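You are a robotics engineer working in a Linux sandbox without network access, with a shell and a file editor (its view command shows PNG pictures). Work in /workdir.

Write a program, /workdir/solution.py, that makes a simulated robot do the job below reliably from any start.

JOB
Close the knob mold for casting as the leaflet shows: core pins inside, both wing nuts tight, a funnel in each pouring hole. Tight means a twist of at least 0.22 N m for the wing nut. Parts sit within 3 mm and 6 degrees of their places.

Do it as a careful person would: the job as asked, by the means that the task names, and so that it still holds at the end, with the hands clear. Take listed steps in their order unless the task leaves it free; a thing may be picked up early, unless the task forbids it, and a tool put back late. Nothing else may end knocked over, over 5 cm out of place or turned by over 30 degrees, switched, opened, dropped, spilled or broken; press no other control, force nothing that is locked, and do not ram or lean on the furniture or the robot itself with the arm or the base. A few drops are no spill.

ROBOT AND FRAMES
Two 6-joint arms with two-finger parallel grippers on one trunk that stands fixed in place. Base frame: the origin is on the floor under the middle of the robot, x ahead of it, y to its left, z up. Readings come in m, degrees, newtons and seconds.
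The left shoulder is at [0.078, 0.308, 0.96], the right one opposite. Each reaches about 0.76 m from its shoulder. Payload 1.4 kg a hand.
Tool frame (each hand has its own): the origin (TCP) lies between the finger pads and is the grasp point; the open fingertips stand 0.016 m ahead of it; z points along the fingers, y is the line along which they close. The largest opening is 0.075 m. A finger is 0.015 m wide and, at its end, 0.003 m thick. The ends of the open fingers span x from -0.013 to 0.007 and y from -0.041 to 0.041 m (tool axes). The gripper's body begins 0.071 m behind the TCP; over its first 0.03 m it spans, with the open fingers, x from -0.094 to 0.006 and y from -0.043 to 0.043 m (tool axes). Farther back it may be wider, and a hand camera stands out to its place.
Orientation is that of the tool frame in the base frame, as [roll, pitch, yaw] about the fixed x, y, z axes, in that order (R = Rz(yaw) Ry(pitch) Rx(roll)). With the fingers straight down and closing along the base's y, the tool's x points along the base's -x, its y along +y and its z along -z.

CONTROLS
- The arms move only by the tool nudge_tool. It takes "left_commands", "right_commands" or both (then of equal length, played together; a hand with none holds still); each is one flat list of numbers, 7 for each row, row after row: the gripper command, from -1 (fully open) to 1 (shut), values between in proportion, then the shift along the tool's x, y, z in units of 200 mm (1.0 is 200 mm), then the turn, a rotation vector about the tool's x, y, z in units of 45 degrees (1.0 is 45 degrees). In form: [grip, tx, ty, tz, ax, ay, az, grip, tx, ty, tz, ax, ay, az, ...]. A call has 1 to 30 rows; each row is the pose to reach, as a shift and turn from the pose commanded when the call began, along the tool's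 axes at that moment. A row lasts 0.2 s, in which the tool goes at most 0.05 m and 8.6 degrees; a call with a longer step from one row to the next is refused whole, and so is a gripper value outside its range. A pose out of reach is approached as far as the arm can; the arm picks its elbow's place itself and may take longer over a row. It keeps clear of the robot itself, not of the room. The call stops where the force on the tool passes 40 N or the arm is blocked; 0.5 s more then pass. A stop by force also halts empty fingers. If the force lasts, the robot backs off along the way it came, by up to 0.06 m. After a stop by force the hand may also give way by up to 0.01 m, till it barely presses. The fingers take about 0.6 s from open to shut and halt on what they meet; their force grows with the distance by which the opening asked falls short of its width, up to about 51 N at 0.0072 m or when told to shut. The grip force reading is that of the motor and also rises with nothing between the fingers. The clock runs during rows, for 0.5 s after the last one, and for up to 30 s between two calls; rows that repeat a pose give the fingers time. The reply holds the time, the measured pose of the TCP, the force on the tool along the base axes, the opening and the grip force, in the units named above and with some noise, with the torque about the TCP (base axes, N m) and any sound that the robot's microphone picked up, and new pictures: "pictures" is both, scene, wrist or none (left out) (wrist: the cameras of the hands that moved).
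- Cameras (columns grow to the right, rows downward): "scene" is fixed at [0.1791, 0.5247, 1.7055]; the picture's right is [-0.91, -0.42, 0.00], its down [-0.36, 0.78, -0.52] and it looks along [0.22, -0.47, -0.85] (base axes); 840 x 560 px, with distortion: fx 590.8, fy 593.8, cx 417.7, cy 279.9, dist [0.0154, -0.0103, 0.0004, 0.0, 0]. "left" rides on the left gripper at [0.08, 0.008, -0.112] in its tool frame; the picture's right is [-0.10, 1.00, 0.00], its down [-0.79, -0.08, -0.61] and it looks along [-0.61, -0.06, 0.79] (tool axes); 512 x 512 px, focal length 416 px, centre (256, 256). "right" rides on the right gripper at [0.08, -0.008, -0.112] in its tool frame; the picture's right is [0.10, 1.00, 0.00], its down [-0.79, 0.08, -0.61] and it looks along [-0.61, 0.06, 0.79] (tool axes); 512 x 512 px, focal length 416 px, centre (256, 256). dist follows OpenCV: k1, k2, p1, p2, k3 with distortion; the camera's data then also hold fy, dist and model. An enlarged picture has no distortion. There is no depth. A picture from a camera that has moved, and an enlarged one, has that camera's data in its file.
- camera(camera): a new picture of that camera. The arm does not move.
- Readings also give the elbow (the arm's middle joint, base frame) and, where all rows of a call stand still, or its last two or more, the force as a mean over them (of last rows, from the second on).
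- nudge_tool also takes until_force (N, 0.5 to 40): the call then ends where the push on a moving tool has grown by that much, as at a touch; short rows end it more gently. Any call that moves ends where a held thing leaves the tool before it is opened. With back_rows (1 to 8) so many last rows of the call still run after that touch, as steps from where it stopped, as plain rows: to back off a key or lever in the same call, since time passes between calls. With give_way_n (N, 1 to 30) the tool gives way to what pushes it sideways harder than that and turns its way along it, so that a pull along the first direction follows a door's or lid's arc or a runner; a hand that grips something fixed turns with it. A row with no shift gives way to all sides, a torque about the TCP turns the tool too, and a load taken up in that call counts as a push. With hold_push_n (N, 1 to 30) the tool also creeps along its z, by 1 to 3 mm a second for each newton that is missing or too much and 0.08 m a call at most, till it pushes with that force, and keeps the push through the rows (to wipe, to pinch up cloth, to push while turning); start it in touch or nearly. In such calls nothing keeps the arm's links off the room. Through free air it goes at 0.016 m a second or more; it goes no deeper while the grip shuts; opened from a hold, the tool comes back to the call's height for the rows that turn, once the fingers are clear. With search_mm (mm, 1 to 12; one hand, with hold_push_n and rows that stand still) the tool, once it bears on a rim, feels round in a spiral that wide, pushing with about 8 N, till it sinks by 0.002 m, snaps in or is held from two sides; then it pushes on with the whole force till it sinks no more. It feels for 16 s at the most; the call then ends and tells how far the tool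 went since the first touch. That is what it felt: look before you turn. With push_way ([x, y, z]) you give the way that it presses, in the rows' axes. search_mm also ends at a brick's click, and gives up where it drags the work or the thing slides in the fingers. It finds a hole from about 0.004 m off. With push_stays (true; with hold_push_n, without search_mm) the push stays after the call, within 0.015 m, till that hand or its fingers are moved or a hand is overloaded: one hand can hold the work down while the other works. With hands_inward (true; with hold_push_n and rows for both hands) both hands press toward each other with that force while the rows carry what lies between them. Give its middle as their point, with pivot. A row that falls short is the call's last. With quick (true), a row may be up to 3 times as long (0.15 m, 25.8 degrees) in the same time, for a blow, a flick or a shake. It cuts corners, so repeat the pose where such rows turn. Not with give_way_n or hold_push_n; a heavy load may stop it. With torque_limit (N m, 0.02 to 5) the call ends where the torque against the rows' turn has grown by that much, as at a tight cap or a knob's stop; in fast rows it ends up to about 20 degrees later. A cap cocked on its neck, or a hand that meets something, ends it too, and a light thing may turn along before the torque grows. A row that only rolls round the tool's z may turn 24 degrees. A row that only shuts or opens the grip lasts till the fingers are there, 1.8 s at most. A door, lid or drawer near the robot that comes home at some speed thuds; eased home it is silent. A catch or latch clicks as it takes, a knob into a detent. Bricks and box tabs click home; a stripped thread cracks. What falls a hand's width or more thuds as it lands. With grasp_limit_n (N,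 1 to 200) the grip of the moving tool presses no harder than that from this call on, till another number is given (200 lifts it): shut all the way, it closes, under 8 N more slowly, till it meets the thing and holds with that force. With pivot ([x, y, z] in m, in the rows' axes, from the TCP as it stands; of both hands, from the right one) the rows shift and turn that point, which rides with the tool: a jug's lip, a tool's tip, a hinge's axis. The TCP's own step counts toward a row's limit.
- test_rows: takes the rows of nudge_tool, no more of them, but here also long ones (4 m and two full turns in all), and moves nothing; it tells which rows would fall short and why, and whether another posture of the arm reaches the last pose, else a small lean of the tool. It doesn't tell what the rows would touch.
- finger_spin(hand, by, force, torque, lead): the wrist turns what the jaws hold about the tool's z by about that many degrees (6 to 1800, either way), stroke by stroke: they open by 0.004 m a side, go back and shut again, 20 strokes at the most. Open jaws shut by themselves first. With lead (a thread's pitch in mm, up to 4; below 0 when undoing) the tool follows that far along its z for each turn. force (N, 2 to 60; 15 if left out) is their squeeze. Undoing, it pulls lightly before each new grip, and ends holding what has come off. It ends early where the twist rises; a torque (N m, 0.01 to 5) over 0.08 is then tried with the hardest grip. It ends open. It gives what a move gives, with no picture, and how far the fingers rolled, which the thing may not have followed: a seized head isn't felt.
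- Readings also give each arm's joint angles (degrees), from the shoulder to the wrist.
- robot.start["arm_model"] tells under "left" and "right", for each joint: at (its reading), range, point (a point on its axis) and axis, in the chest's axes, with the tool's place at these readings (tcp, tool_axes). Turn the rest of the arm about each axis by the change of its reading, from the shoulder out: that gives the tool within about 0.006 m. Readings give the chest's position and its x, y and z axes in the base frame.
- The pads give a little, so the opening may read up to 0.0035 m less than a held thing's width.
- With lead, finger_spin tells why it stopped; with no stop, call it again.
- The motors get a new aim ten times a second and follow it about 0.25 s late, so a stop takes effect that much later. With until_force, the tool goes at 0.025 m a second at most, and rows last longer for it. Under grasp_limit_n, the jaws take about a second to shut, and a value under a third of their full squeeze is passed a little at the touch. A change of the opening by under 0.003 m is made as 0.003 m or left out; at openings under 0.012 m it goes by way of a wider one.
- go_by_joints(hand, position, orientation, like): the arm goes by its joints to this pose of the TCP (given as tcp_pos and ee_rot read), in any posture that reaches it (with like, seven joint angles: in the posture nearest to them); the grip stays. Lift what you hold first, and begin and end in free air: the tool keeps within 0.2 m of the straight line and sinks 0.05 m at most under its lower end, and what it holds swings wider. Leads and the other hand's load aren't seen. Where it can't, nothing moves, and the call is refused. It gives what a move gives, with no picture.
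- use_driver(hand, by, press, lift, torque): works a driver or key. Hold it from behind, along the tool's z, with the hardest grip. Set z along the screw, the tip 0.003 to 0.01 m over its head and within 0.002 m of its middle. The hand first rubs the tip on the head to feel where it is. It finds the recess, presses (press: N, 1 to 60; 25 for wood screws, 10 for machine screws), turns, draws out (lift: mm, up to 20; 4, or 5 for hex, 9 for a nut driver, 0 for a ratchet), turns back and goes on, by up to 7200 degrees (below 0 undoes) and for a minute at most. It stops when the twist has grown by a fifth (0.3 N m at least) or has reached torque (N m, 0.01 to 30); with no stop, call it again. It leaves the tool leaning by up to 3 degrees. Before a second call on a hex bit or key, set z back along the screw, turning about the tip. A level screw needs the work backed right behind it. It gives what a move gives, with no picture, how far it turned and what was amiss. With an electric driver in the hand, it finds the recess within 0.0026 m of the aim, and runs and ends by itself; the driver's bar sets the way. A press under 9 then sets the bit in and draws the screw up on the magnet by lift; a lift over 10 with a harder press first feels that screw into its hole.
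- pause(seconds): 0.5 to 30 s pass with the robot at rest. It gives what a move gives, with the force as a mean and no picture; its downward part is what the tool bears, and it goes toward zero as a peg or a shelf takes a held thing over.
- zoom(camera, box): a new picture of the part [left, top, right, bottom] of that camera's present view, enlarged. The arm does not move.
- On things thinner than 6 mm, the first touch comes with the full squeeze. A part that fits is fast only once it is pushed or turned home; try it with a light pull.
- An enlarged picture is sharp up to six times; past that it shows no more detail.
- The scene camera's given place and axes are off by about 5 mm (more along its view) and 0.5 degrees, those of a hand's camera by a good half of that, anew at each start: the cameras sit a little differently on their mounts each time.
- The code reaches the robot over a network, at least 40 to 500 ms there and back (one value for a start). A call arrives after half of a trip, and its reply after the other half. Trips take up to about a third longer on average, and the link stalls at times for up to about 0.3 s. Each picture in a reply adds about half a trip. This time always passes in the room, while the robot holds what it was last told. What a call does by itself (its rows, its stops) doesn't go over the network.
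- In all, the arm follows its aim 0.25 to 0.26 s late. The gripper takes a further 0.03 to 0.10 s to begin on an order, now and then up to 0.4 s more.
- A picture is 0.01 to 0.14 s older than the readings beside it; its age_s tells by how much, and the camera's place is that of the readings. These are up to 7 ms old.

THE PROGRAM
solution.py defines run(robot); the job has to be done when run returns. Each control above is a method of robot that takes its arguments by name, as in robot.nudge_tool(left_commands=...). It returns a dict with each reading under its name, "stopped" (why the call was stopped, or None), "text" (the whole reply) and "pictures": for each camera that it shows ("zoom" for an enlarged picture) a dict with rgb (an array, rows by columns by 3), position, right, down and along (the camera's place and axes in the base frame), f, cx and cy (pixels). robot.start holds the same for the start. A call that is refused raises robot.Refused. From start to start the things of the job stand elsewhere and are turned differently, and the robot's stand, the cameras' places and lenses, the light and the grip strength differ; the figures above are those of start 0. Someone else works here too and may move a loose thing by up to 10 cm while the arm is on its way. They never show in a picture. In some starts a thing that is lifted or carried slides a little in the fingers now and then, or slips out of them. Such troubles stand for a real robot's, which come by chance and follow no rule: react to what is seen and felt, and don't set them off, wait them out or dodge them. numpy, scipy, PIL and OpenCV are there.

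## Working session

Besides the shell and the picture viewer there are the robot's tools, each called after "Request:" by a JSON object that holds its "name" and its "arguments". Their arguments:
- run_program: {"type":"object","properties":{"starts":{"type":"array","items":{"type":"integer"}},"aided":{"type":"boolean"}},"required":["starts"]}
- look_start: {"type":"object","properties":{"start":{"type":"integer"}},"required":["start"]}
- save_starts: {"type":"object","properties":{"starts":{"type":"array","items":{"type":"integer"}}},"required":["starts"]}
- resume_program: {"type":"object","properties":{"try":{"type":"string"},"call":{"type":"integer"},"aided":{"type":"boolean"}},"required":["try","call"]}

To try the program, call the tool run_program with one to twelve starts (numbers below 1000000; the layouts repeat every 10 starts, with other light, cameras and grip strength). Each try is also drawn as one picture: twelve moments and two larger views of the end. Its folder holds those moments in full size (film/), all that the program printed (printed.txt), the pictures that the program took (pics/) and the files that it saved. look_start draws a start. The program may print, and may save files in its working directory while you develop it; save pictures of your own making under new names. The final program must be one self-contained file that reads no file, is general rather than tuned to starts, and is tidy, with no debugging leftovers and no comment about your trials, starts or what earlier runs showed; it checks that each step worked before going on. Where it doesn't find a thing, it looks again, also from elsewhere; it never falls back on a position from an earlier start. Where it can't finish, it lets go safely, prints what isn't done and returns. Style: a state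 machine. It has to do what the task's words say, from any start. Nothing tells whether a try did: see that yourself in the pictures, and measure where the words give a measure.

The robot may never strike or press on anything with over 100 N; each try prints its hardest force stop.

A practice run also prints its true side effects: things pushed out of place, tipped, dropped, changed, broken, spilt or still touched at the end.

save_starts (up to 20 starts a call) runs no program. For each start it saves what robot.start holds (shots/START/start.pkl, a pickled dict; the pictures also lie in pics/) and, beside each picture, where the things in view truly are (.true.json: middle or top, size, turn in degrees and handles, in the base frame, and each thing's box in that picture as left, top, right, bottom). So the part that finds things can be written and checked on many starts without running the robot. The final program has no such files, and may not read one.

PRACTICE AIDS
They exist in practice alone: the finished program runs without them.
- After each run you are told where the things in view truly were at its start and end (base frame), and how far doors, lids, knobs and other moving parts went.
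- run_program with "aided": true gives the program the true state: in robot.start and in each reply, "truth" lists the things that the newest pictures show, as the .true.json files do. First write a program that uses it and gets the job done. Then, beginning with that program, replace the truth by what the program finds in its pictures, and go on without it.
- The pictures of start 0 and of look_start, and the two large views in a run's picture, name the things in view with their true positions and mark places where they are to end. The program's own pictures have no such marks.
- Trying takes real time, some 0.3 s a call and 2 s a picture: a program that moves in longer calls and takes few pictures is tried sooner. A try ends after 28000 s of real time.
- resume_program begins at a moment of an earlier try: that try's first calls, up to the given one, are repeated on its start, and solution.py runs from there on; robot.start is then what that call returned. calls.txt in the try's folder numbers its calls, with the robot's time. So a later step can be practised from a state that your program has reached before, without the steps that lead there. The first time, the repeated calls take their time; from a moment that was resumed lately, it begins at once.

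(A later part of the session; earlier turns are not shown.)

```bash
cd /workdir && cat off.py /tmp/t1.py mlib.py; cat devkit.py | head -120
```

```text
"""offline: job,arm,view = at(run, offset, state_call, call)"""
import os; os.environ['OMP_NUM_THREADS']='1'
import pickle,cv2,numpy as np
import solution as S
from solution import *
from PIL import Image
S.note=lambda *w,when=True: when and print('  note',' '.join(S._f(x) for x in w))
class R: Refused=KeyboardInterrupt
def entry(run,i):
    with open('runs/'+run+'/tape.pkl','rb') as f:
        last=None
        for j in range(i+1):
            n,k,r=pickle.load(f)
            if 'left_tcp_pos' in r and n not in('camera','zoom'): last=r
    for p in r['pictures'].values(): p['rgb']=cv2.imdecode(p['rgb'],-1)
    return n,k,r,last
def at(run,offset,state,call):
    n,k,r,last=entry(run,call-offset)
    rb=R(); rb.start=last; job=restore(rb,'runs/%s/state_c%d.pkl'%(run,state))
    arm=[a for a in job.arms if a.hand==k['camera']][0]
    view=View(list(r['pictures'].values())[0],arm.pose()@arm.mount); view.screens.append((arm,gripper_solids(arm.opening()),arm.pose(),MM))
    return job,arm,view
def draw(view,items):
    img=view.rgb.copy()
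    for col,(shape,T) in zip([(255,0,0),(0,255,0),(255,255,0),(0,0,255)],items):
        for u,v in view.project(apply(T,view.visible(shape,T)[0])): cv2.circle(img,(int(u*16),int(v*16)),11,col,-1,cv2.LINE_AA,4)
    return Image.fromarray(img)
import sys; sys.path.insert(0,'/workdir')
from off import *
job,arm,view=at('050_start101',0,219,218)
teal=[t for t in job.things if t.kind is TEAL][0]
print(teal.middle(), heading(teal.pose[:3,0])/DEG, job.base.pose[:3,3])
rel=job.relief(teal)
P=TEAL.equals(raised(teal.pose,rel.lift(teal)))
for arm in job.arms:
    rows=[]
    for g in TEAL.grasps:
        for T in P:
            W=T@g.pose
            room=min(arm.room(W,g.opening),arm.chain.room(arm.joints(raised(W,0.025)))+2*DEG)/DEG
            if room>-3:
                pts=gripper_points(g.opening); far=np.linalg.norm(pts-(0,0,0.015),axis=1)-g.opening/2
                gp=rel.gaps(W[None],pts,0.04*np.maximum(far,0))[0]
                wp=apply(W,pts); k=(wp[:,2]-0.04*np.maximum(far,0)-rel.at(wp)).argmin()
                rows.append((round(float(gp[0]/MM),1),round(float(room),1),round(180-tilt(W)/DEG),(g.pose[:3,3]/MM).round().tolist(),round(g.cost,1),(pts[k]/MM).round().tolist(),(wp[k]/MM).round().tolist()))
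    print(arm.hand,len(rows))
    for r in sorted(rows,reverse=True)[:12]: print('  ',r)
def save(cell,tag):
    st={'arms':[{k:v for k,v in a.__dict__.items() if k in('errors','mount','aim','friction','aim_gain','grip')} for a in cell.arms],
        'load':[(cell.things.index(a.load[0]),a.load[1]) if a.load else None for a in cell.arms],'working':[a in cell.working for a in cell.arms],
        'things':[(t.kind.name,t.pose,t.seat) for t in cell.things],'calls':_T['calls'],'start':{k:v for k,v in cell.robot.start.items()} if not _T.get('saved') else None,
        'job':{k:v for k,v in cell.__dict__.items() if k in('lost_at','tight','doubted','audited','setbacks','rounds')},'run_in':[cell.things.index(t) for t in cell.run_in if t in cell.things],
        'grasped':[(cell.arms.index(a),T) for a,T in cell.grasped]}
    if st['start']: pickle.dump(st['start'],open('state_start.pkl','wb')); _T['saved']=True
    st['start']=None; pickle.dump(st,open(f'state_{tag}.pkl','wb'))
def restore(robot,path):
    import os
    st=pickle.load(open(path,'rb')); now=robot.start; robot.start=st['start'] or pickle.load(open(os.path.dirname(path)+'/state_start.pkl','rb')); cell=Job(robot); cell.things=[]
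    K={k.name:k for k in (PINK,TEAL,PLATE,PIN,FUNNEL,NUT,BASE,BOARD,LEAFLET)}
    for n,p,s in st['things']: t=Thing(K[n],p); t.seat=s; cell.things.append(t)
    cell.base=[t for t in cell.things if t.kind is BASE][0]; cell.board=[t for t in cell.things if t.kind is BOARD][0]
    cell.leaflet=[t for t in cell.things if t.kind is LEAFLET][0]; keep=cell.leaflet.pose; cell.place_board(cell.board.pose); cell.leaflet.pose=keep
    for a,d,l in zip(cell.arms,st['arms'],st['load']): a.__dict__.update(d); a.aim=a.aim-d.get('droop',0); a.reply=now; a.load=(cell.things[l[0]],l[1]) if l else None
    cell.working={a for a,w in zip(cell.arms,st['working']) if w}; _T['calls']=st['calls']
    cell.__dict__.update(st.get('job',{})); cell.run_in={cell.things[i] for i in st.get('run_in',[])}; cell.grasped=[(cell.arms[i],T) for i,T in st.get('grasped',[])]
    return cell


# ---- development only
import pickle
from PIL import Image
np.set_printoptions(precision=2, suppress=True, linewidth=200)
_T = {'n': 0, 'robot': None, 'calls': 0, 'clock': 0}
def _f(w):
    if isinstance(w, np.ndarray) and w.shape == (6,) and np.abs(w).max() < 3.2 and np.abs(w[:3]).max() < 0.12: return str(np.r_[w[:3] / MM, w[3:] / DEG].round(1))
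    if isinstance(w, (float, np.floating)): return '%.3g' % w
    return str(w)
def blame(e):
    import traceback
    return '' if isinstance(e, Setback) else 'BUG ' + ' | '.join(traceback.format_exception(e)[-3:])
def note(*words, when=True):
    if not when: return
    with open('log.txt', 'a') as f: f.write('[%d %.0fs] ' % (_T['calls'], _T['clock']) + ' '.join(' '.join(_f(w) for w in words).split()).replace('[ ', '[') + '\n')
def trace(tag, view, items):
    img = view.rgb.copy()
    for k, (shape, T) in enumerate(items):
        keep = view.screens; view.screens = [s for s in keep if not isinstance(s[0], Thing)]
        W = apply(T, view.visible(shape, T)[0]); view.screens = keep
        for u, v in view.project(W): cv2.circle(img, (int(u * 16), int(v * 16)), 13, [(255, 0, 0), (0, 255, 0), (255, 255, 0), (0, 0, 255), (255, 0, 255), (0, 255, 255)][k % 6], -1, cv2.LINE_AA, 4)
    _T['n'] += 1
    Image.fromarray(img).save('t%04d_%03d_%s.jpg' % (_T['calls'], _T['n'], tag), quality=88)
class Spy:
    def __init__(s, robot): s.r = robot; s.start = robot.start; s.Refused = robot.Refused; s.truth = robot.start.get('truth'); _T['robot'] = s; record('start', {}, robot.start)
    def __getattr__(s, name):
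        def call(**k):
            r = getattr(s.r, name)(**k); _T['calls'] += 1; _T['clock'] = r.get('clock', _T['clock']); s.last = r
            if r.get('truth'): s.truth = r['truth']
            record(name, k, r)
            extra = [l for l in r['text'].split('\n') if not any(l.startswith(p) for p in ('clock', 'left_', 'right_', 'chest', 'head pan', 'left joints', 'right joints', 'stops so far'))] if name not in ('camera', 'zoom') else []
            if r.get('stopped') or extra: note('   <%s>' % name, {a: b for a, b in k.items() if 'commands' not in a}, ' / '.join(extra)[:300])
            return r
        return call
KN = {'pink mold half': PINK, 'teal mold half': TEAL, 'clamp plate': PLATE, 'core pin': PIN, 'small funnel': FUNNEL, 'wing nut': NUT, 'clamp base': BASE}
def thing_of(e):
    k = KN[e['name']]; T = turn(EZ, e['yaw'] * DEG) @ turn(EX, e['tilt'] * DEG); T[:3, 3] = np.array(e['centre']) - T[:3, :3] @ k.middle; return Thing(k, T)
def from_truth(cell, L):
    b = [e for e in L if 'base' in e['name']][0]['centre']
    cell.board = Thing(BOARD, shift(b[0] + 0.01, b[1], MAT_Z))
    cell.things = [thing_of(e) for e in L if e['name'] in KN] + [cell.board, Thing(LEAFLET, shift(b[0] + 0.22, b[1], TABLE_Z))]
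    cell.base = [t for t in cell.things if t.kind is BASE][0]; cell.base.pose[2, 3] = MAT_Z
def truth_of(name):
    return [(np.array(e['centre']) / MM).round(1).tolist() + [e.get('yaw'), e.get('tilt')] for e in _T['robot'].truth if name in e['name']]
def saved_layout():
    import os, re
    return pickle.load(open('/workdir/layouts.pkl', 'rb'))[int(re.search(r'start(\d+)', os.getcwd()).group(1)) % 10]
def record(name, k, r):
    if _T.get('replay'): return
    r = dict(r); r['pictures'] = {c: {**p, 'rgb': cv2.imencode('.png', np.ascontiguousarray(p['rgb']), [cv2.IMWRITE_PNG_COMPRESSION, 1])[1]} for c, p in (r.get('pictures') or {}).items()}
    with open('tape.pkl', 'ab') as f: pickle.dump((name, k, r), f)
_W = []
def tally(*w):
    if w: _W.extend(w); return
    out = ' '.join(_W); _W.clear(); return out
```

```bash
cd /workdir && cat src/l_find.py src/f_kin.py; grep -n "def stud_shape" -A14 src/c_parts.py; grep -n "^[A-Z_, ]* = " src/c_parts.py src/a_geo.py
```

```text
# ---------------------------------------------------------------- finding the parts

def peaks(merit, least, apart, most):
    """The pixels of the highest peaks of a map."""
    merit, found = merit.copy(), []
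    while len(found) < most and merit.max() > least:
        v, u = np.unravel_index(merit.argmax(), merit.shape)
        found.append(np.array([u, v], float))
        cv2.circle(merit, (int(u), int(v)), int(apart), 0, -1)
    return found


def recognise(view, kind, poses, radius, own=None):
    """The best fit of a resting part that has about one of the poses."""
    fits = []
    for _, T in search_pose(view, kind.shape, poses, radius, own, keep=3, longest=0.045 * kind.small):
        slant = 2 if not kind.small else 0.7 if kind.round and abs(T[2, 2]) > 0.97 else 8
        fits.append(fit_pose([view], kind.shape, T, spread((20, 20, 2 if kind.small else 4), (slant, slant, 10)), 4 * MM, own))
    fit = soundest(view, kind, fits)
    for _ in range(2):
        if 0.3 < fit.support < 0.85:
            ray = unit(apply(fit.pose, kind.middle) - view.pose[:3, 3])
            starts = [shift(*(ray * deeper)) @ fit.pose for deeper in (-7 * MM, 0, 7 * MM)]
            other = soundest(view, kind, [fit_pose([view], kind.shape, T, spread(4, 8), 1.5 * MM, own) for T in starts])
            if other.support < fit.support + 0.08:
                break
            fit = soundest(view, kind, [fit, other])
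    return fit


def soundest(view, kind, fits):
    """The best of some fits, where those count less that have most of the part out of sight."""
    return max(fits, key=lambda fit: fit.support * min(share_seen(view, kind, fit), 0.5), default=best_of([]))


def share_seen(view, kind, fit):
    return fit.count and fit.count / len(kind.shape.contour(apply(inv(fit.pose), view.pose[:3, 3]))[0])


def colour_share(view, kind, T, colour):
    """How much of a part's body shows the colour of a kind."""
    points = apply(T, np.vstack([hull.centre + share * (hull.corners - hull.centre) for hull in kind.shape.hulls
                                 for share in (0.2, 0.4, 0.6)]))
    return colour.tinted(view.sample(view.project(points)[None])).mean()


def likely(view, kind, T):
    """Whether the colours agree: the halves have one outline, and a cavity has the circles of a pin."""
    note('   colour', kind.name, colour_share(view, kind, T, PINK if kind.small else kind))
    return colour_share(view, kind, T, PINK) < 0.6 if kind.small else colour_share(view, kind, T, kind) > 0.3


class Finder(Cell):
    """Searches the board and the table round it."""

    AREA = (0.215, 0.39)

    def survey(self):
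        """Look over the board: where it lies, where the leaflet stands and where the large parts are."""
        views, relief = [], self.relief()
        relief.floor(0.84)
        for x, y in ((-1, -3), (1, -3), (1, -1), (-1, -1), (-1, 1), (1, 1), (1, 3), (-1, 3)):
            arm = self.overlook(apply(self.board.pose, (0.09 * x, 0.09 * y, 0)), relief)
            if arm:
                views.append(self.screen(arm.picture()))
        fit = fit_pose(views, BOARD.shape, self.board.pose, spread((10, 10, 1), (0.2, 0.2, 2)), 12 * MM)
        if fit.support > 0.4:
            self.place_board(fit.pose)
        self.find_leaflet(views)
        self.find_blocks(views)

    def find_leaflet(self, views):
        """The leaflet's lower edge is the line at which the table's colour gives way to pale paper."""
        table = self.board.pose @ shift(z=TABLE_Z - MAT_Z)
        grid = np.stack(np.mgrid[0.12:0.32:0.002, -0.4:0.4:0.005, :1], -1)[:, :, 0]
        points, steps = apply(table, grid), []
        for view in views:
            colour = cv2.cvtColor(view.sample(view.project(points)), cv2.COLOR_RGB2HSV)[..., 1]
            seen = view.shows(points.reshape(-1, 3)).reshape(colour.shape) & (grid[..., 0] > 0.168)
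            steps.append(np.where(seen & np.roll(seen, 4, 0), np.roll(colour, 4, 0) - colour, 0))
        step = np.sum(steps, 0) / np.maximum(np.count_nonzero(steps, 0), 1)
        x, y, yaw = np.mgrid[0.176:0.27:0.002, -0.15:0.151:0.01, -12:12.1:1].reshape(3, -1, 1)
        along = np.linspace(-0.21, 0.21, 43)
        merit = ndimage.map_coordinates(step, [(x + 0.004 - along * np.sin(yaw * DEG) - 0.12) / 0.002,
                                               (y + along * np.cos(yaw * DEG) + 0.4) / 0.005], order=1).mean(1)
        best = merit.argmax()
        note('leaflet', merit[best], x[best, 0], y[best, 0], yaw[best, 0])
        if merit[best] > 0.05:
            self.leaflet.pose = table @ shift(x[best, 0], y[best, 0]) @ turn(EZ, yaw[best, 0] * DEG)

    def unexplained(self, view, on_things=False):
        """The pixels that show the table's working area, or what lies on it, and nothing that is known."""
        pixels = np.stack(np.meshgrid(*(np.arange(2, n, 4) for n in view.size)), -1).reshape(-1, 2)
        points = view.on_level(pixels, MAT_Z + 2 * MM)
        kept = view.screens
        view.screens = [screen for screen in kept if not on_things or not isinstance(screen[0], Thing)] \
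            + [(t, t.shape, t.pose, 0.0) for t in (self.leaflet, self.board)[:1 if on_things else 2]]
        free = (np.abs(apply(inv(self.board.pose), points)[:, :2]) < self.AREA).all(1) & view.shows(points, border=0)
        view.screens = kept
        free = cv2.erode(np.uint8(free.reshape(view.size[::-1] // 4)), np.ones((5, 5), np.uint8))
        return cv2.resize(free, tuple(view.size), interpolation=cv2.INTER_NEAREST)

    def resting(self, kind, spot):
        """The poses that a part may have near a spot, its own seats among them."""
        seats = [self.base.pose @ seat for seat in self.free_seats(kind)] if kind is self.due() else []
        return kind.lying(spot) + [T @ twin for T in seats if norm((T[:3, 3] - spot)[:2]) < 0.025
                                   for twin in (PIN.twins[:12] if kind is NUT else [np.eye(4)])]

    def find_blocks(self, views, on_things=False):
        """Find the missing large parts by their colours and outlines."""
        relief = self.relief()
        for kind in (kind for kind in self.missing() if not kind.small):
            leads = []
            for view in views:
                scale = view.scale(view.on_level(view.centre, MAT_Z))
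                tinted = np.float32(kind.tinted(view.smooth) * self.unexplained(self.screen(view), on_things))
                merit = cv2.GaussianBlur(tinted, (0, 0), 0.02 * scale)
                leads += [(merit[int(v), int(u)], view, (u, v)) for u, v in peaks(merit, 0.3, 0.06 * scale, 3)]
            best = 0, None
            for _, view, pixel in sorted(leads, key=lambda lead: -lead[0]):
                fit = recognise(view, kind, self.resting(kind, relief.under(view, pixel)), 0.07 if kind is PLATE else 0.04)
                seen = share_seen(view, kind, fit)
                note('block', kind.name, fit.support, seen)
                if fit.support > kind.proof and seen > 0.45 and fit.support * seen > best[0] and likely(view, kind, fit.pose):
                    best = fit.support * seen, fit.pose
                if best[0] > 0.7:
                    break
            if best[0]:
                self.things.append(Thing(kind, best[1]))

    def hints(self, view, on_things=False):
        """Pixels round which unexplained edges run in many directions, as they do at a small part."""
        size = 0.02 * view.scale(view.on_level(view.centre, MAT_Z))
        maps = np.maximum(view.edge_maps(1) - 0.2, 0) * self.unexplained(view, on_things)
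        busy = np.sort([cv2.GaussianBlur(m, (0, 0), size / 3) for m in maps], axis=0)[:5].mean(0) * size
        return [(busy[int(v), int(u)], (u, v)) for u, v in peaks(busy, 0.15, 1.25 * size, 6)]

    def settle(self, view, thing, fit):
        """A fit's pose. One picture tells the distance of a small lying part poorly, so that is moved along the line
        of sight till it rests on something."""
        kind, rested = thing.kind, fit
        if not kind.small or abs(fit.pose[2, 2]) > 0.9 or self.on_mold(apply(fit.pose, kind.middle)):
            return fit.pose
        relief, prior = self.relief(thing), spread((5, 5, 0.1 if kind is NUT else 2), 8)
        for _ in range(2):
            ray = unit(apply(rested.pose, kind.middle) - view.pose[:3, 3])
            depth = relief.fall(apply(rested.pose, kind.corners), ray, 24 * MM)
            if depth is not None:
                rested = fit_pose([view], kind.shape, shift(*(ray * depth)) @ rested.pose, prior, 1.5 * MM, thing)
        note('   settle', fit.support, rested.support, gap(rested.pose, fit.pose))
        sunk = rested.pose[2, 3] > fit.pose[2, 3]
        return rested.pose if rested.support > fit.support - (0.35 if sunk else 0.15) else fit.pose

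    def identify(self, view, spot, thorough):
        """The missing small part that a picture shows near a spot, or None. If thorough, also one that leans on something."""
        finds = []
        for leaning in (False, True)[:1 + thorough]:
            for kind in (kind for kind in self.missing() if kind.small):
                fit = recognise(view, kind, kind.tumbled(spot) if leaning else self.resting(kind, spot), 0.028)
                found, seen = Thing(kind, fit.pose), share_seen(view, kind, fit)
                note('   try', kind.name, fit.support, seen, tilt(fit.pose) / DEG, when=fit.support > 0.6)
                apart = all(norm(found.middle() - thing.middle()) > 0.018 for thing in self.things if thing.kind.small)
                if seen > 0.5 and fit.support > kind.proof + 0.25 * (1 - seen) and apart and likely(view, kind, fit.pose):
                    found.pose = self.settle(view, found, fit)
                    finds.append((fit.support + 0.15 * (kind is not PIN), found))
            if any(merit > 0.94 for merit, _ in finds):
                break
        return max(finds, key=lambda find: find[0], default=(0, None))[1]

    def examine(self, arm, spot, thorough):
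        """See in an enlarged picture whether a missing small part lies at a spot."""
        view = self.screen(arm.picture(spot + 0.04 * np.array(list(product((-1, 1), (-1, 1), (0, 1))))))
        found = self.identify(view, spot, thorough)
        note('examine', (spot / MM).round().tolist(), thorough, found and found.kind.name)
        trace('examine', view, [(found.shape, found.pose)] if found else [])
        if found:
            self.things.append(found)
        return found is not None

    def search(self, around=None, views=36):
        """Look for the missing parts, nearest a place first, and again from other sides."""
        spots = apply(self.board.pose, list(product(*(np.arange(0.015 - half, half, 0.02) for half in self.AREA), [0.01])))
        spots = spots[spots[:, 0] > STAND_X + 0.03]
        near = np.exp(-0.5 * (np.linalg.norm(spots[:, None] - spots, axis=-1) / 0.06) ** 2)
        weight = np.ones(len(spots)) if around is None else np.exp(-np.linalg.norm((spots - around)[:, :2], axis=1) / 0.08)
        looks, eyes = np.zeros(len(spots)), []
        for _ in range(views):
            if not self.missing():
                break
            relief = self.relief()
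            aim = (near @ (weight * 0.05 ** looks)).argmax()
            target, again = spots[aim], looks[aim]
            looks += 0.3 * near[aim]
            arm = self.overlook(target, relief, avoid=[eye for at, eye in eyes if norm(at - target) < 0.08])
            if arm is None:
                continue
            view = self.screen(arm.picture())
            trace('search', view, [])
            eyes.append((target, view.pose[:3, 3]))
            for on_things in (False, True)[:1 + (around is not None and norm((target - around)[:2]) < 0.1)]:
                self.find_blocks([view], on_things)
                for merit, pixel in self.hints(self.screen(view), on_things):
                    spot = relief.under(view, pixel)
                    at = np.linalg.norm((spots - spot)[:, :2], axis=1).argmin()
                    fresh = looks[at] < again + 1.1 and merit > 0.75 * 0.4 ** int(looks[at])
                    if fresh and any(kind.small for kind in self.missing()) \
                            and self.unexplained(self.screen(view), on_things)[int(pixel[1]), int(pixel[0])]:
                        if not self.examine(arm, spot, bool(merit > 1.0)) and merit > 1.3 and looks[at] < 1:
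                            weight[at] *= 400
            looks += view.shows(spots, border=25)

    def spot(self, arm, thing, radius):
        """Look at a resting thing from where the hand is, and note where it lies."""
        view = self.screen(arm.picture(thing.corners(radius)))
        kind, middle = thing.kind, thing.middle()
        turns = [0] if kind.round and tilt(thing.pose) < 15 * DEG else (0, -5, 5, -10, 10)
        starts = [shift(*middle) @ turn(EZ, angle * DEG) @ shift(*-middle) @ thing.pose for angle in turns]
        fit = recognise(view, kind, starts, radius, thing)
        floor = (*middle[:2], apply(thing.pose, kind.corners)[:, 2].min())
        for poses, enough in ((kind.lying, 0.8), (kind.tumbled, 0.7 * kind.small)):
            if fit.support < enough:
                fit = soundest(view, kind, [fit, recognise(view, kind, poses(floor), radius, thing)])
        note('spot', kind.name, fit.support, fit.count, gap(fit.pose, thing.pose))
        trace('spot', view, [(kind.shape, fit.pose)])
        if fit.support > 0.5:
            thing.pose = self.settle(view, thing, fit)
        return fit.support > 0.5


# ---------------------------------------------------------------- arm kinematics

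class Chain:
    """The six joints of one arm, in radians and in the base frame."""

    USED = [0, 1, 3, 4, 5, 6]
    LEAST_BEND = 22 * DEG       # the arm doesn't follow its aim well with a straighter elbow
    MOST_SWAY = 58 * DEG        # or with the hand bent farther to the side

    def __init__(self, start, hand):
        model = start['arm_model'][hand]
        chest = frame(np.array(start['chest axes'], float).T, start['chest position'])
        self.at = np.array(model['at'])[self.USED] * DEG
        self.range = np.array(model['range'])[self.USED] * DEG
        self.points = apply(chest, np.array(model['point'])[self.USED])
        self.axes = unit(np.array(model['axis'])[self.USED] @ chest[:3, :3].T)
        self.twists = np.zeros((6, 4, 4))
        self.twists[:, :3, :3] = np.cross(np.eye(3), self.axes[:, None])
        self.twists[:, :3, 3] = np.cross(self.points, self.axes)
        U, _, V = np.linalg.svd(np.array(model['tool_axes'], float).T)
        self.tool = chest @ frame(U @ V, model['tcp'])
        foot, shoulder, elbow, wrist = self.points[:4]
        self.foot = np.array([foot[0], foot[1], shoulder[2]])
        self.lead = norm((shoulder - foot)[:2])
        self.upper, self.fore = norm(elbow - shoulder), norm(wrist - elbow)
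        cross = self.points[4] + self.axes[4] * np.dot(self.points[5] - self.points[4], self.axes[4])
        self.neck = norm(cross - wrist)
        self.cross = apply(inv(self.tool), cross)
        self.signs = np.array([np.sign(self.axes[0][2]), 1, 1, 1, 0, -np.sign(self.axes[5] @ self.tool[:3, 2])])
        self.signs[4] = np.sign(self.axes[4] @ np.cross(self.tool[:3, 2], self.axes[3]))
        self.zero = np.zeros(6)
        self.zero = wrap(self.at - self.solve(self.tool))
        self.range[4] = np.clip(self.range[4], self.zero[4] - self.MOST_SWAY, self.zero[4] + self.MOST_SWAY)
        self.limits = self.range.T + ((4 * DEG,), (-4 * DEG,))
        self.limits[0, 2] = self.zero[2] + self.LEAST_BEND

    def links(self, q):
        """How each joint's link has moved from where the model has it."""
        angle = (q - self.at)[..., None, None]
        turns = np.eye(4) + np.sin(angle) * self.twists + (1 - np.cos(angle)) * (self.twists @ self.twists)
        return list(accumulate(np.moveaxis(turns, -3, 0), np.matmul))

    def pose(self, q):
        return self.links(q)[-1] @ self.tool

    def solve(self, T, least_bend=0.0):
        """Joint angles (elbow up) for tool poses; toward a pose out of reach the elbow keeps a least bend."""
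        x, z = T[..., :3, 0], T[..., :3, 2]
        cross = T[..., :3, :3] @ self.cross + T[..., :3, 3] - self.foot
        bearing = np.arctan2(cross[..., 1], cross[..., 0])
        out = np.stack([np.cos(bearing), np.sin(bearing), 0 * bearing], -1)
        side = np.cross(EZ, out)
        lean = np.arcsin(np.clip((z * side).sum(-1), -1, 1))
        dip = np.arctan2((z * out).sum(-1), z[..., 2]) % (2 * np.pi)
        r = (cross * out).sum(-1) - self.neck * np.sin(dip) - self.lead
        h = cross[..., 2] - self.neck * np.cos(dip)
        fold = (r * r + h * h - self.upper ** 2 - self.fore ** 2) / (2 * self.upper * self.fore)
        bend = np.arccos(np.clip(fold, -1, np.cos(least_bend)))
        lift = np.arctan2(r, h) - np.arctan2(self.fore * np.sin(bend), self.upper + self.fore * np.cos(bend))
        back = unit(np.cross(side, z))
        roll = np.arctan2((np.cross(x, back) * z).sum(-1), (x * back).sum(-1))
        return np.stack([bearing, lift, bend, dip - lift - bend, lean, roll], -1) * self.signs + self.zero

    def room(self, q):
        """How far (radians) the tightest joint is from its limit; a straight elbow counts as a limit."""
        room = np.minimum(q - self.range[:, 0], self.range[:, 1] - q).min(-1)
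        return np.minimum(room, q[..., 2] - self.zero[2] - self.LEAST_BEND - DEG)

    def clearance(self, q, T):
        """How far the hand's camera, heel and tips stay from the middle line of the arm's own foot and upper arm."""
        bearing, lift = np.moveaxis(((q - self.zero) * self.signs)[..., :2], -1, 0)
        upper = np.stack([np.sin(lift) * np.cos(bearing), np.sin(lift) * np.sin(bearing), np.cos(lift)], -1)
        gaps = []
        for point in ((0.08, 0, -0.112), (-0.08, 0, -0.085), (0, 0, 0)):
            p = T[..., :3, :3] @ point + T[..., :3, 3] - self.foot
            for way, length in ((upper, self.upper), (-EZ, 0.1)):
                along = np.clip((p * way).sum(-1, keepdims=True), 0, length)
                gaps.append(np.linalg.norm(p - along * way, axis=-1))
        return np.min(gaps, axis=0)

    def headroom(self, q, opening):
        """How far the fingers and the gripper's body stay from the zone that the robot keeps clear round its stand."""
        points = [(x * MM, side * (opening / 2 + thick * MM), z * MM, 1)
                  for z, *ends, thick in FINGER_CUTS for x in ends for side in (-1, 1)]
        world = points @ np.swapaxes(self.pose(q), -1, -2)
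        return np.maximum(world[..., 0] - STAND_X - 10 * MM, world[..., 2] - STAND_Z - 28 * MM).min(-1)

    def jacobian(self, q):
        links = np.array(self.links(q))
        T, axes = links[-1] @ self.tool, np.einsum('nij,nj->ni', links[:, :3, :3], self.axes)
        points = np.einsum('nij,nj->ni', links[:, :3, :3], self.points) + links[:, :3, 3]
        return np.vstack([np.cross(axes, T[:3, 3] - points).T, axes.T])
10:def stud_shape():
11-    return Shape(0.7).lathe([(3.8, STUD_TOP - 11), (3.8, STUD_TOP - 1), (2.95, STUD_TOP)], rings=(0, 0.5, 1))
12-
13-
14-def base_shape():
15-    shape = Shape(3).box(210, 89.8, 3.5, BASE_TOP, foot=0.15)
16-    rim = [(-56, -29), (56, -29), (56, 29), (-56, 29)]
17-    for a, b in zip(rim, rim[1:] + rim[:1]):
18-        shape.line((*a, BASE_TOP), (*b, BASE_TOP), EZ, EZ)
19-    for x in (-STUD_X, STUD_X):
20-        shape.lathe([(3.8, BASE_TOP + 6.5), (3.8, STUD_TOP - 1), (2.95, STUD_TOP)], x, rings=(0, 0, 1))
21-        shape.solid([(x + 7.5 * np.cos(a), 7.5 * np.sin(a), z) for a in np.arange(8) * np.pi / 4
22-                     for z in (BASE_TOP, BASE_TOP + 6.5)])
23-    return shape
24-
src/c_parts.py:5:TABLE_Z, MAT_Z, STAND_X, STAND_Z = 0.740, 0.751, 0.16, 0.84
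src/c_parts.py:6:BASE_TOP, POCKET_FLOOR, STUD_TOP, STUD_X = 19.2, 15.0, 88.2, 82.0
src/c_parts.py:7:PINK_TOP, TEAL_TOP, PLATE_TOP, CAVITY_X = 23.6, 27.9, 10.0, 24.0
src/c_parts.py:100:FINGER_CUTS = [(16, -6, 6, 3), (0, -19, 7, 4.6), (-16, -33, 8.2, 6.3), (-44, -58, 9, 17.5), (-66, -94, 9, 25)]
src/a_geo.py:12:MM = 1e-3
src/a_geo.py:13:DEG = np.pi / 180
src/a_geo.py:14:EX, EY, EZ = np.eye(3)
src/a_geo.py:37:    T = np.eye(4)
```

```bash
cd /workdir && cat src/d_view.py; ls runs/050_start109 | grep -i stud | head -30; grep -n "stud" runs/050_start10*/log.txt | cut -c1-150
```

```text
# ---------------------------------------------------------------- pictures and edge fitting

def camera_pose(picture):
    return frame(np.column_stack([picture[axis] for axis in ('right', 'down', 'along')]), picture['position'])


class View:
    """One picture, the pose of its camera, and the things known to stand in the way."""

    def __init__(self, picture, pose):
        self.rgb = np.ascontiguousarray(picture['rgb'][..., :3])
        self.f = np.array([picture['f'], picture.get('fy', picture['f'])], float)
        self.centre = np.array([picture['cx'], picture['cy']], float) - 0.5
        if picture.get('dist') is not None:
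            K = np.array([[self.f[0], 0, self.centre[0]], [0, self.f[1], self.centre[1]], [0, 0, 1]])
            self.rgb = cv2.undistort(self.rgb, K, np.array(picture['dist'], float))
        self.pose = pose
        self.size = np.array(self.rgb.shape[1::-1])
        self.screens = []
        self.smooth = cv2.GaussianBlur(self.rgb.astype(np.float32), (0, 0), 0.8)
        self._maps = {}

    def carry(self, T):
        """Move the camera, and all that is in its way, by T."""
        self.pose = T @ self.pose
        self.screens = [(name, shape, T @ pose, grow) for name, shape, pose, grow in self.screens]

    def local(self, points):
        return (np.asarray(points, float) - self.pose[:3, 3]) @ self.pose[:3, :3]

    def project(self, points):
        c = self.local(points)
        return c[..., :2] / np.maximum(c[..., 2:], 1e-3) * self.f + self.centre

    def ray(self, pixels):
        flat = (np.asarray(pixels, float) - self.centre) / self.f
        return np.concatenate([flat, np.ones_like(flat[..., :1])], -1) @ self.pose[:3, :3].T

    def on_level(self, pixels, z):
        ray = self.ray(pixels)
        return self.pose[:3, 3] + ray * (z - self.pose[2, 3]) / np.minimum(ray[..., 2:], -1e-3)

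    def scale(self, point):
        """Pixels to the metre at a point."""
        return self.f[0] / max(self.local(point)[2], 0.02)

    def shows(self, points, own=None, border=3):
        """Which points lie in the picture with no known thing (but their own) in front of them."""
        pixels = self.project(points)
        seen = ((pixels > border) & (pixels < self.size - 1 - border)).all(1) & (self.local(points)[:, 2] > 0.02)
        for name, shape, T, grow in self.screens:
            if name != own and seen.any():
                back = inv(T)
                seen[seen] = ~shape.hides(apply(back, self.pose[:3, 3]), apply(back, points[seen]), grow)
        return seen

    def visible(self, shape, T, own=None):
        points, tangents, weights = shape.contour(apply(inv(T), self.pose[:3, 3]))
        seen = self.shows(apply(T, points), own)
        return points[seen], tangents[seen], weights[seen]

    def normals(self, points, tangents):
        """The pixels of points on lines, and the lines' normals in the picture."""
        pixels = self.project(points)
        along = unit(self.project(points + 0.1 * MM * tangents) - pixels)
        return pixels, np.stack([-along[..., 1], along[..., 0]], -1)

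    def sample(self, pixels):
        pixels = pixels.astype(np.float32)
        return cv2.remap(self.smooth, pixels[..., 0], pixels[..., 1], cv2.INTER_LINEAR, borderMode=cv2.BORDER_REPLICATE)

    def steps(self, pixels, normals, reach):
        """How sharply the colour changes at each pixel's distance along the normals."""
        offsets = np.arange(-reach - 1, reach + 2, dtype=float)
        across = np.c_[normals[:, 1], -normals[:, 0]]
        line = pixels[:, None] + offsets[None, :, None] * normals[:, None]
        colour = sum(self.sample(line + side * across[:, None]) for side in (-1.5, 0, 1.5)) / 3
        change = (colour[:, 2:] - colour[:, :-2]) / 2
        level = colour[:, 1:-1].mean(-1)
        return np.linalg.norm(change, axis=-1) * np.sqrt(128 / (level + 20))

    def edges_near(self, pixels, normals, reach):
        """For each pixel, the distance along its normal to the likeliest edge, and that edge's strength."""
        span = int(np.ceil(reach)) + 1
        strength = self.steps(pixels, normals, span)
        left, middle, right = strength[:, :-2], strength[:, 1:-1], strength[:, 2:]
        offsets = np.arange(-span + 1, span)
        merit = np.where((middle >= left) & (middle > right), middle / (middle + 2 * EDGE_STEP), 0)
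        best = (merit * np.exp(-0.5 * (offsets / (0.8 * reach)) ** 2)).argmax(1)
        rows = np.arange(len(pixels))
        a, b, c = left[rows, best], middle[rows, best], right[rows, best]
        found = merit[rows, best] > 0
        fine = np.where(found, 0.5 * (a - c) / np.minimum(a - 2 * b + c, -1e-6), 0)
        return offsets[best] + fine, np.where(found, b, 0)

    def edge_maps(self, cell):
        """Edge strength (0 to 1) for eight directions, at one value per cell of pixels."""
        if cell not in self._maps:
            small = cv2.resize(self.smooth, None, fx=1 / cell, fy=1 / cell, interpolation=cv2.INTER_AREA)
            gain = np.sqrt(128 / (small.mean(-1) + 20)) / 8
            gx, gy = cv2.Sobel(small, -1, 1, 0), cv2.Sobel(small, -1, 0, 1)
            across = np.float32([np.linalg.norm(gx * np.cos(a) + gy * np.sin(a), axis=-1) * gain
                                 for a in np.arange(8) * np.pi / 8])
            strength = np.maximum(across - np.roll(across, 4, 0), 0)
            self._maps[cell] = np.array([cv2.GaussianBlur(s / (s + 2 * EDGE_STEP), (0, 0), 0.6) for s in strength])
        return self._maps[cell]

    def short_edges(self, cell, longest):
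        """The edge maps with all straight edges faded that are longer than so many pixels."""
        maps, half = self.edge_maps(cell), int(longest / cell / 2) + 1
        straight = np.zeros_like(maps)
        for way, aside in product(range(8), (-3, -1, 1, 3)):
            angle = (way + aside / 8) * np.pi / 8
            end = np.round(half * np.array([-np.sin(angle), np.cos(angle)])).astype(int)
            line = cv2.line(np.zeros((2 * half + 1,) * 2, np.uint8), (half - end).tolist(), (half + end).tolist(), 1)
            straight[way] = np.maximum(straight[way], cv2.morphologyEx(cv2.dilate(maps[way], None), cv2.MORPH_OPEN, line))
        return maps - 0.8 * np.minimum(maps, straight)


EDGE_STEP = 4.0     # a colour step per pixel that counts as a fair edge


def edge_terms(view, shape, T, reach, own=None):
    """Misses (pixels) of the shape's lines at T, their slopes against a step of T, weights and strengths."""
    points, tangents, weights = view.visible(shape, T, own)
    if len(points) < 4:
        return np.zeros(0), np.zeros((0, 6)), np.zeros(0), np.zeros(0)
    world = apply(T, points)
    pixels, normals = view.normals(world, tangents @ T[:3, :3].T)
    miss, strength = view.edges_near(pixels, normals, reach)
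    c = view.local(world)
    scaled = normals * view.f
    slope = np.c_[scaled / c[:, 2:], -(scaled * c[:, :2]).sum(1) / c[:, 2] ** 2] @ view.pose[:3, :3].T
    return miss, np.c_[slope, np.cross(world - T[:3, 3], slope)], weights, strength


def spread(position, angle, axes=None):
    """A prior on a pose, from standard deviations in mm and degrees along the given axes."""
    sigma = np.r_[np.broadcast_to(position, 3) * MM, np.broadcast_to(angle, 3) * DEG]
    B = np.kron(np.eye(2), np.eye(3) if axes is None else axes)
    return B @ np.diag(sigma ** -2.0) @ B.T


class Fit:
    """A pose fitted to edges, the share of its lines that were found, and how many points of them are in view."""

    def __init__(self, pose, support, count):
        self.pose, self.support, self.count = pose, support, count


def best_of(fits):
    return max(fits, key=lambda fit: fit.support * fit.count / (fit.count + 10), default=Fit(np.eye(4), 0.0, 0))


def fit_pose(views, shape, start, prior, reach=3 * MM, own=None, expected=None):
    """Move a shape from its start until its lines lie on the pictures' edges."""
    T = start
    expected = start if expected is None else expected
    for stage in (1, 1, 0.7, 0.5, 0.35, 0.25, 0.15, 0, 0):
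        rows = []
        for view in views:
            pixels = float(np.clip(stage * reach * view.scale(T[:3, 3]), 2.5, 60))
            miss, slope, weights, strength = edge_terms(view, shape, T, pixels, own)
            rows.append((miss, slope, weights, strength, np.full(len(miss), pixels)))
        miss, slope, weights, strength, pixels = (np.concatenate(column) for column in zip(*rows))
        if len(miss) < 8:
            return Fit(T, 0.0, len(miss))
        step = np.zeros(6)
        noise = np.maximum(0.3 * pixels, 1.0)
        for _ in range(3):
            left = (miss - slope @ step) / np.maximum(0.3 * pixels, 0.6)
            w = weights * strength ** 2 / (strength ** 2 + EDGE_STEP ** 2) / (1 + left ** 2) ** 2 / noise ** 2
            information = slope.T @ (slope * w[:, None])
            step = np.linalg.solve(information + prior, slope.T @ (w * miss) + prior @ gap(expected, T))
        T = moved(T, step)
    found = (np.abs(miss - slope @ step) < 1.3) & (strength > 0.6 * EDGE_STEP)
    return Fit(T, float(weights[found].sum() / weights.sum()), len(miss))


def search_pose(view, shape, poses, radius, own=None, level=True, keep=1, longest=None):
    """The best of some poses, each slid about by up to a radius (on a level, or across the view)."""
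    scale = view.scale(poses[0][:3, 3])
    cell = int(np.clip(round(radius * scale / 18), 2, 6))
    span = int(np.clip(radius * scale / cell, 1, 40))
    maps = view.short_edges(cell, longest * scale) if longest else view.edge_maps(cell)
    maps = np.pad(maps, ((0, 0), (span, span), (span, span)), constant_values=0.1)
    windows = np.lib.stride_tricks.sliding_window_view(maps, (2 * span + 1,) * 2, axis=(1, 2))
    dv, du = np.mgrid[-span:span + 1, -span:span + 1]
    favour = 1 - 0.1 * (du ** 2 + dv ** 2) / span ** 2
    results = []
    for T in poses:
        points, tangents, weights = shape.contour(apply(inv(T), view.pose[:3, 3]))
        every = len(points) // 250 + 1
        world, tangents, weights = apply(T, points[::every]), tangents[::every], weights[::every]
        seen = view.shows(world, own)
        if seen.sum() < 12:
            continue
        full = 0.7 * weights[seen].sum() + 0.3 * weights.sum() + 5
        world, weights = world[seen], weights[seen]
        pixels, normals = view.normals(world, tangents[seen] @ T[:3, :3].T)
        u, v = np.minimum((pixels + 0.5) // cell, np.array(windows.shape[2:0:-1]) - 1).astype(int).T
        way = np.round(np.arctan2(normals[:, 1], normals[:, 0]) * 8 / np.pi).astype(int) % 8
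        score = np.tensordot(weights, windows[way, v, u], 1) / full * favour
        best = np.unravel_index(score.argmax(), score.shape)
        middle = world.mean(0)
        pixel = view.project(middle) + cell * np.array([du[best], dv[best]])
        if level:
            there = view.on_level(pixel, middle[2])
        else:
            there = view.pose[:3, 3] + unit(view.ray(pixel)) * norm(middle - view.pose[:3, 3])
        results.append((float(score[best]), shift(*(there - middle)) @ T))
    return sorted(results, key=lambda result: -result[0])[:keep]
t0323_074_stud.jpg
t0362_087_stud.jpg
t0398_099_stud.jpg
t0431_110_stud.jpg
t0517_128_stud.jpg
t0553_140_stud.jpg
t0586_151_stud.jpg
t0619_162_stud.jpg
t0676_177_stud.jpg
t0712_189_stud.jpg
t0748_201_stud.jpg
runs/050_start100/log.txt:285:[378 641s] stud 0.607 56 [-0.6 -0.7 -0. 0. -0. 0. ]
runs/050_start100/log.txt:342:[478 835s] stud 0.632 79 [-0.9 -0. -0. 0. -0. -0. ]
runs/050_start100/log.txt:366:[514 871s] stud 0.568 78 [-0.1 -0. 0. 0. -0. -0. ]
runs/050_start100/log.txt:390:[544 901s] stud 0.583 78 [0.1 -0. 0. 0. 0. -0. ]
runs/050_start102/log.txt:223:[313 759s] stud 0.827 31 [-0.2 0.1 0. -0. -0. -0. ]
runs/050_start102/log.txt:274:[413 995s] stud 0.568 78 [0.6 -0.4 0. -0. 0. -0. ]
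runs/050_start103/log.txt:203:[268 608s] stud 0.638 76 [0.5 -0.1 0. 0. 0. 0. ]
runs/050_start103/log.txt:249:[357 802s] stud 0.722 70 [0.1 0.1 -0. -0. -0. 0. ]
runs/050_start104/log.txt:312:[388 698s] stud 0.669 88 [-0.4 -0.2 0. -0. 0. 0. ]
runs/050_start104/log.txt:364:[473 876s] stud 0.684 69 [0. 0.6 -0. -0. -0. 0. ]
runs/050_start105/log.txt:407:[499 1026s] stud 0.704 81 [0.3 0.3 0. 0. -0. -0. ]
runs/050_start105/log.txt:498:[629 1315s] stud 0.511 79 [0.1 -0.1 0. -0. -0. 0. ]
runs/050_start106/log.txt:181:[224 455s] stud 0.595 77 [0.1 -0.1 0. -0. -0. 0. ]
runs/050_start107/log.txt:231:[367 842s] stud 0.627 77 [-0.2 -0.1 0. 0. -0. 0. ]
runs/050_start107/log.txt:282:[461 1043s] stud 0.648 78 [-0. -0.5 0. 0. -0. -0. ]
runs/050_start108/log.txt:217:[295 702s] stud 0.617 65 [-0.3 -0.6 0. 0. -0. -0. ]
runs/050_start108/log.txt:303:[419 999s] stud 0.648 65 [-0.3 -0. 0. -0. -0. 0. ]
runs/050_start109/log.txt:267:[323 687s] stud 0.659 79 [1.2 -0.6 -0. 0. 0. -0. ]
runs/050_start109/log.txt:283:[362 723s] stud 0.708 73 [-0.5 -0.2 0. 0. -0. -0. ]
runs/050_start109/log.txt:299:[398 756s] stud 0.508 75 [0.8 0.5 -0. -0. 0. -0. ]
runs/050_start109/log.txt:313:[431 786s] stud 0.649 69 [-0.5 -0.4 0. 0. -0. -0. ]
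runs/050_start109/log.txt:391:[517 1038s] stud 0.359 88 [-1.1 -0. -0. 0. -0. -0. ]
runs/050_start109/log.txt:406:[553 1072s] stud 0.408 80 [-1.1 -0.6 -0. 0. -0. -0. ]
runs/050_start109/log.txt:422:[586 1104s] stud 0.366 88 [-1.1 -0. -0. 0. -0. -0. ]
runs/050_start109/log.txt:436:[619 1134s] stud 0.359 88 [-1. 0. -0. 0. -0. -0.]
runs/050_start109/log.txt:468:[676 1206s] stud 0.331 88 [-0.9 0.4 -0. -0. -0. 0. ]
runs/050_start109/log.txt:491:[712 1244s] stud 0.296 88 [-0.6 -0.1 -0. -0. -0. 0. ]
runs/050_start109/log.txt:513:[748 1280s] stud 0.331 88 [-0.6 -0.1 -0. -0. -0. 0. ]
runs/050_start109/log.txt:555:[836 1466s] SETBACK SCREW a wing nut is not to be seen on its stud
runs/050_start109/log.txt:601:[888 1561s] SETBACK TIGHTEN a wing nut is not to be seen on its stud
runs/050_start109/log.txt:614:[899 1583s] SETBACK AUDIT a wing nut is not to be seen on its stud
runs/050_start109/log.txt:636:[922 1624s] SETBACK TIGHTEN a wing nut is not to be seen on its stud
runs/050_start109/log.txt:647:[933 1646s] SETBACK AUDIT a wing nut is not to be seen on its stud
runs/050_start109/log.txt:658:[944 1668s] SETBACK AUDIT a wing nut is not to be seen on its stud
runs/050_start109/log.txt:671:[955 1690s] SETBACK AUDIT a wing nut is not to be seen on its stud
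runs/050_start109/log.txt:682:[966 1712s] SETBACK AUDIT a wing nut is not to be seen on its stud
runs/050_start109/log.txt:693:[977 1735s] SETBACK AUDIT a wing nut is not to be seen on its stud
runs/050_start109/log.txt:715:[997 1770s] SETBACK TIGHTEN a wing nut is not to be seen on its stud
runs/050_start109/log.txt:743:[1033 1846s] SETBACK TIGHTEN a wing nut is not to be seen on its stud
runs/050_start109/log.txt:755:[1044 1868s] SETBACK AUDIT a wing nut is not to be seen on its stud
runs/050_start109/log.txt:766:[1055 1891s] SETBACK AUDIT a wing nut is not to be seen on its stud
runs/050_start109/log.txt:777:[1066 1913s] SETBACK AUDIT a wing nut is not to be seen on its stud
runs/050_start109/log.txt:788:[1077 1935s] SETBACK AUDIT a wing nut is not to be seen on its stud
runs/050_start109/log.txt:799:[1088 1958s] SETBACK AUDIT a wing nut is not to be seen on its stud
runs/050_start109/log.txt:809:[1099 1980s] SETBACK AUDIT a wing nut is not to be seen on its stud
runs/050_start109/log.txt:820:[1110 2003s] SETBACK AUDIT a wing nut is not to be seen on its stud
```

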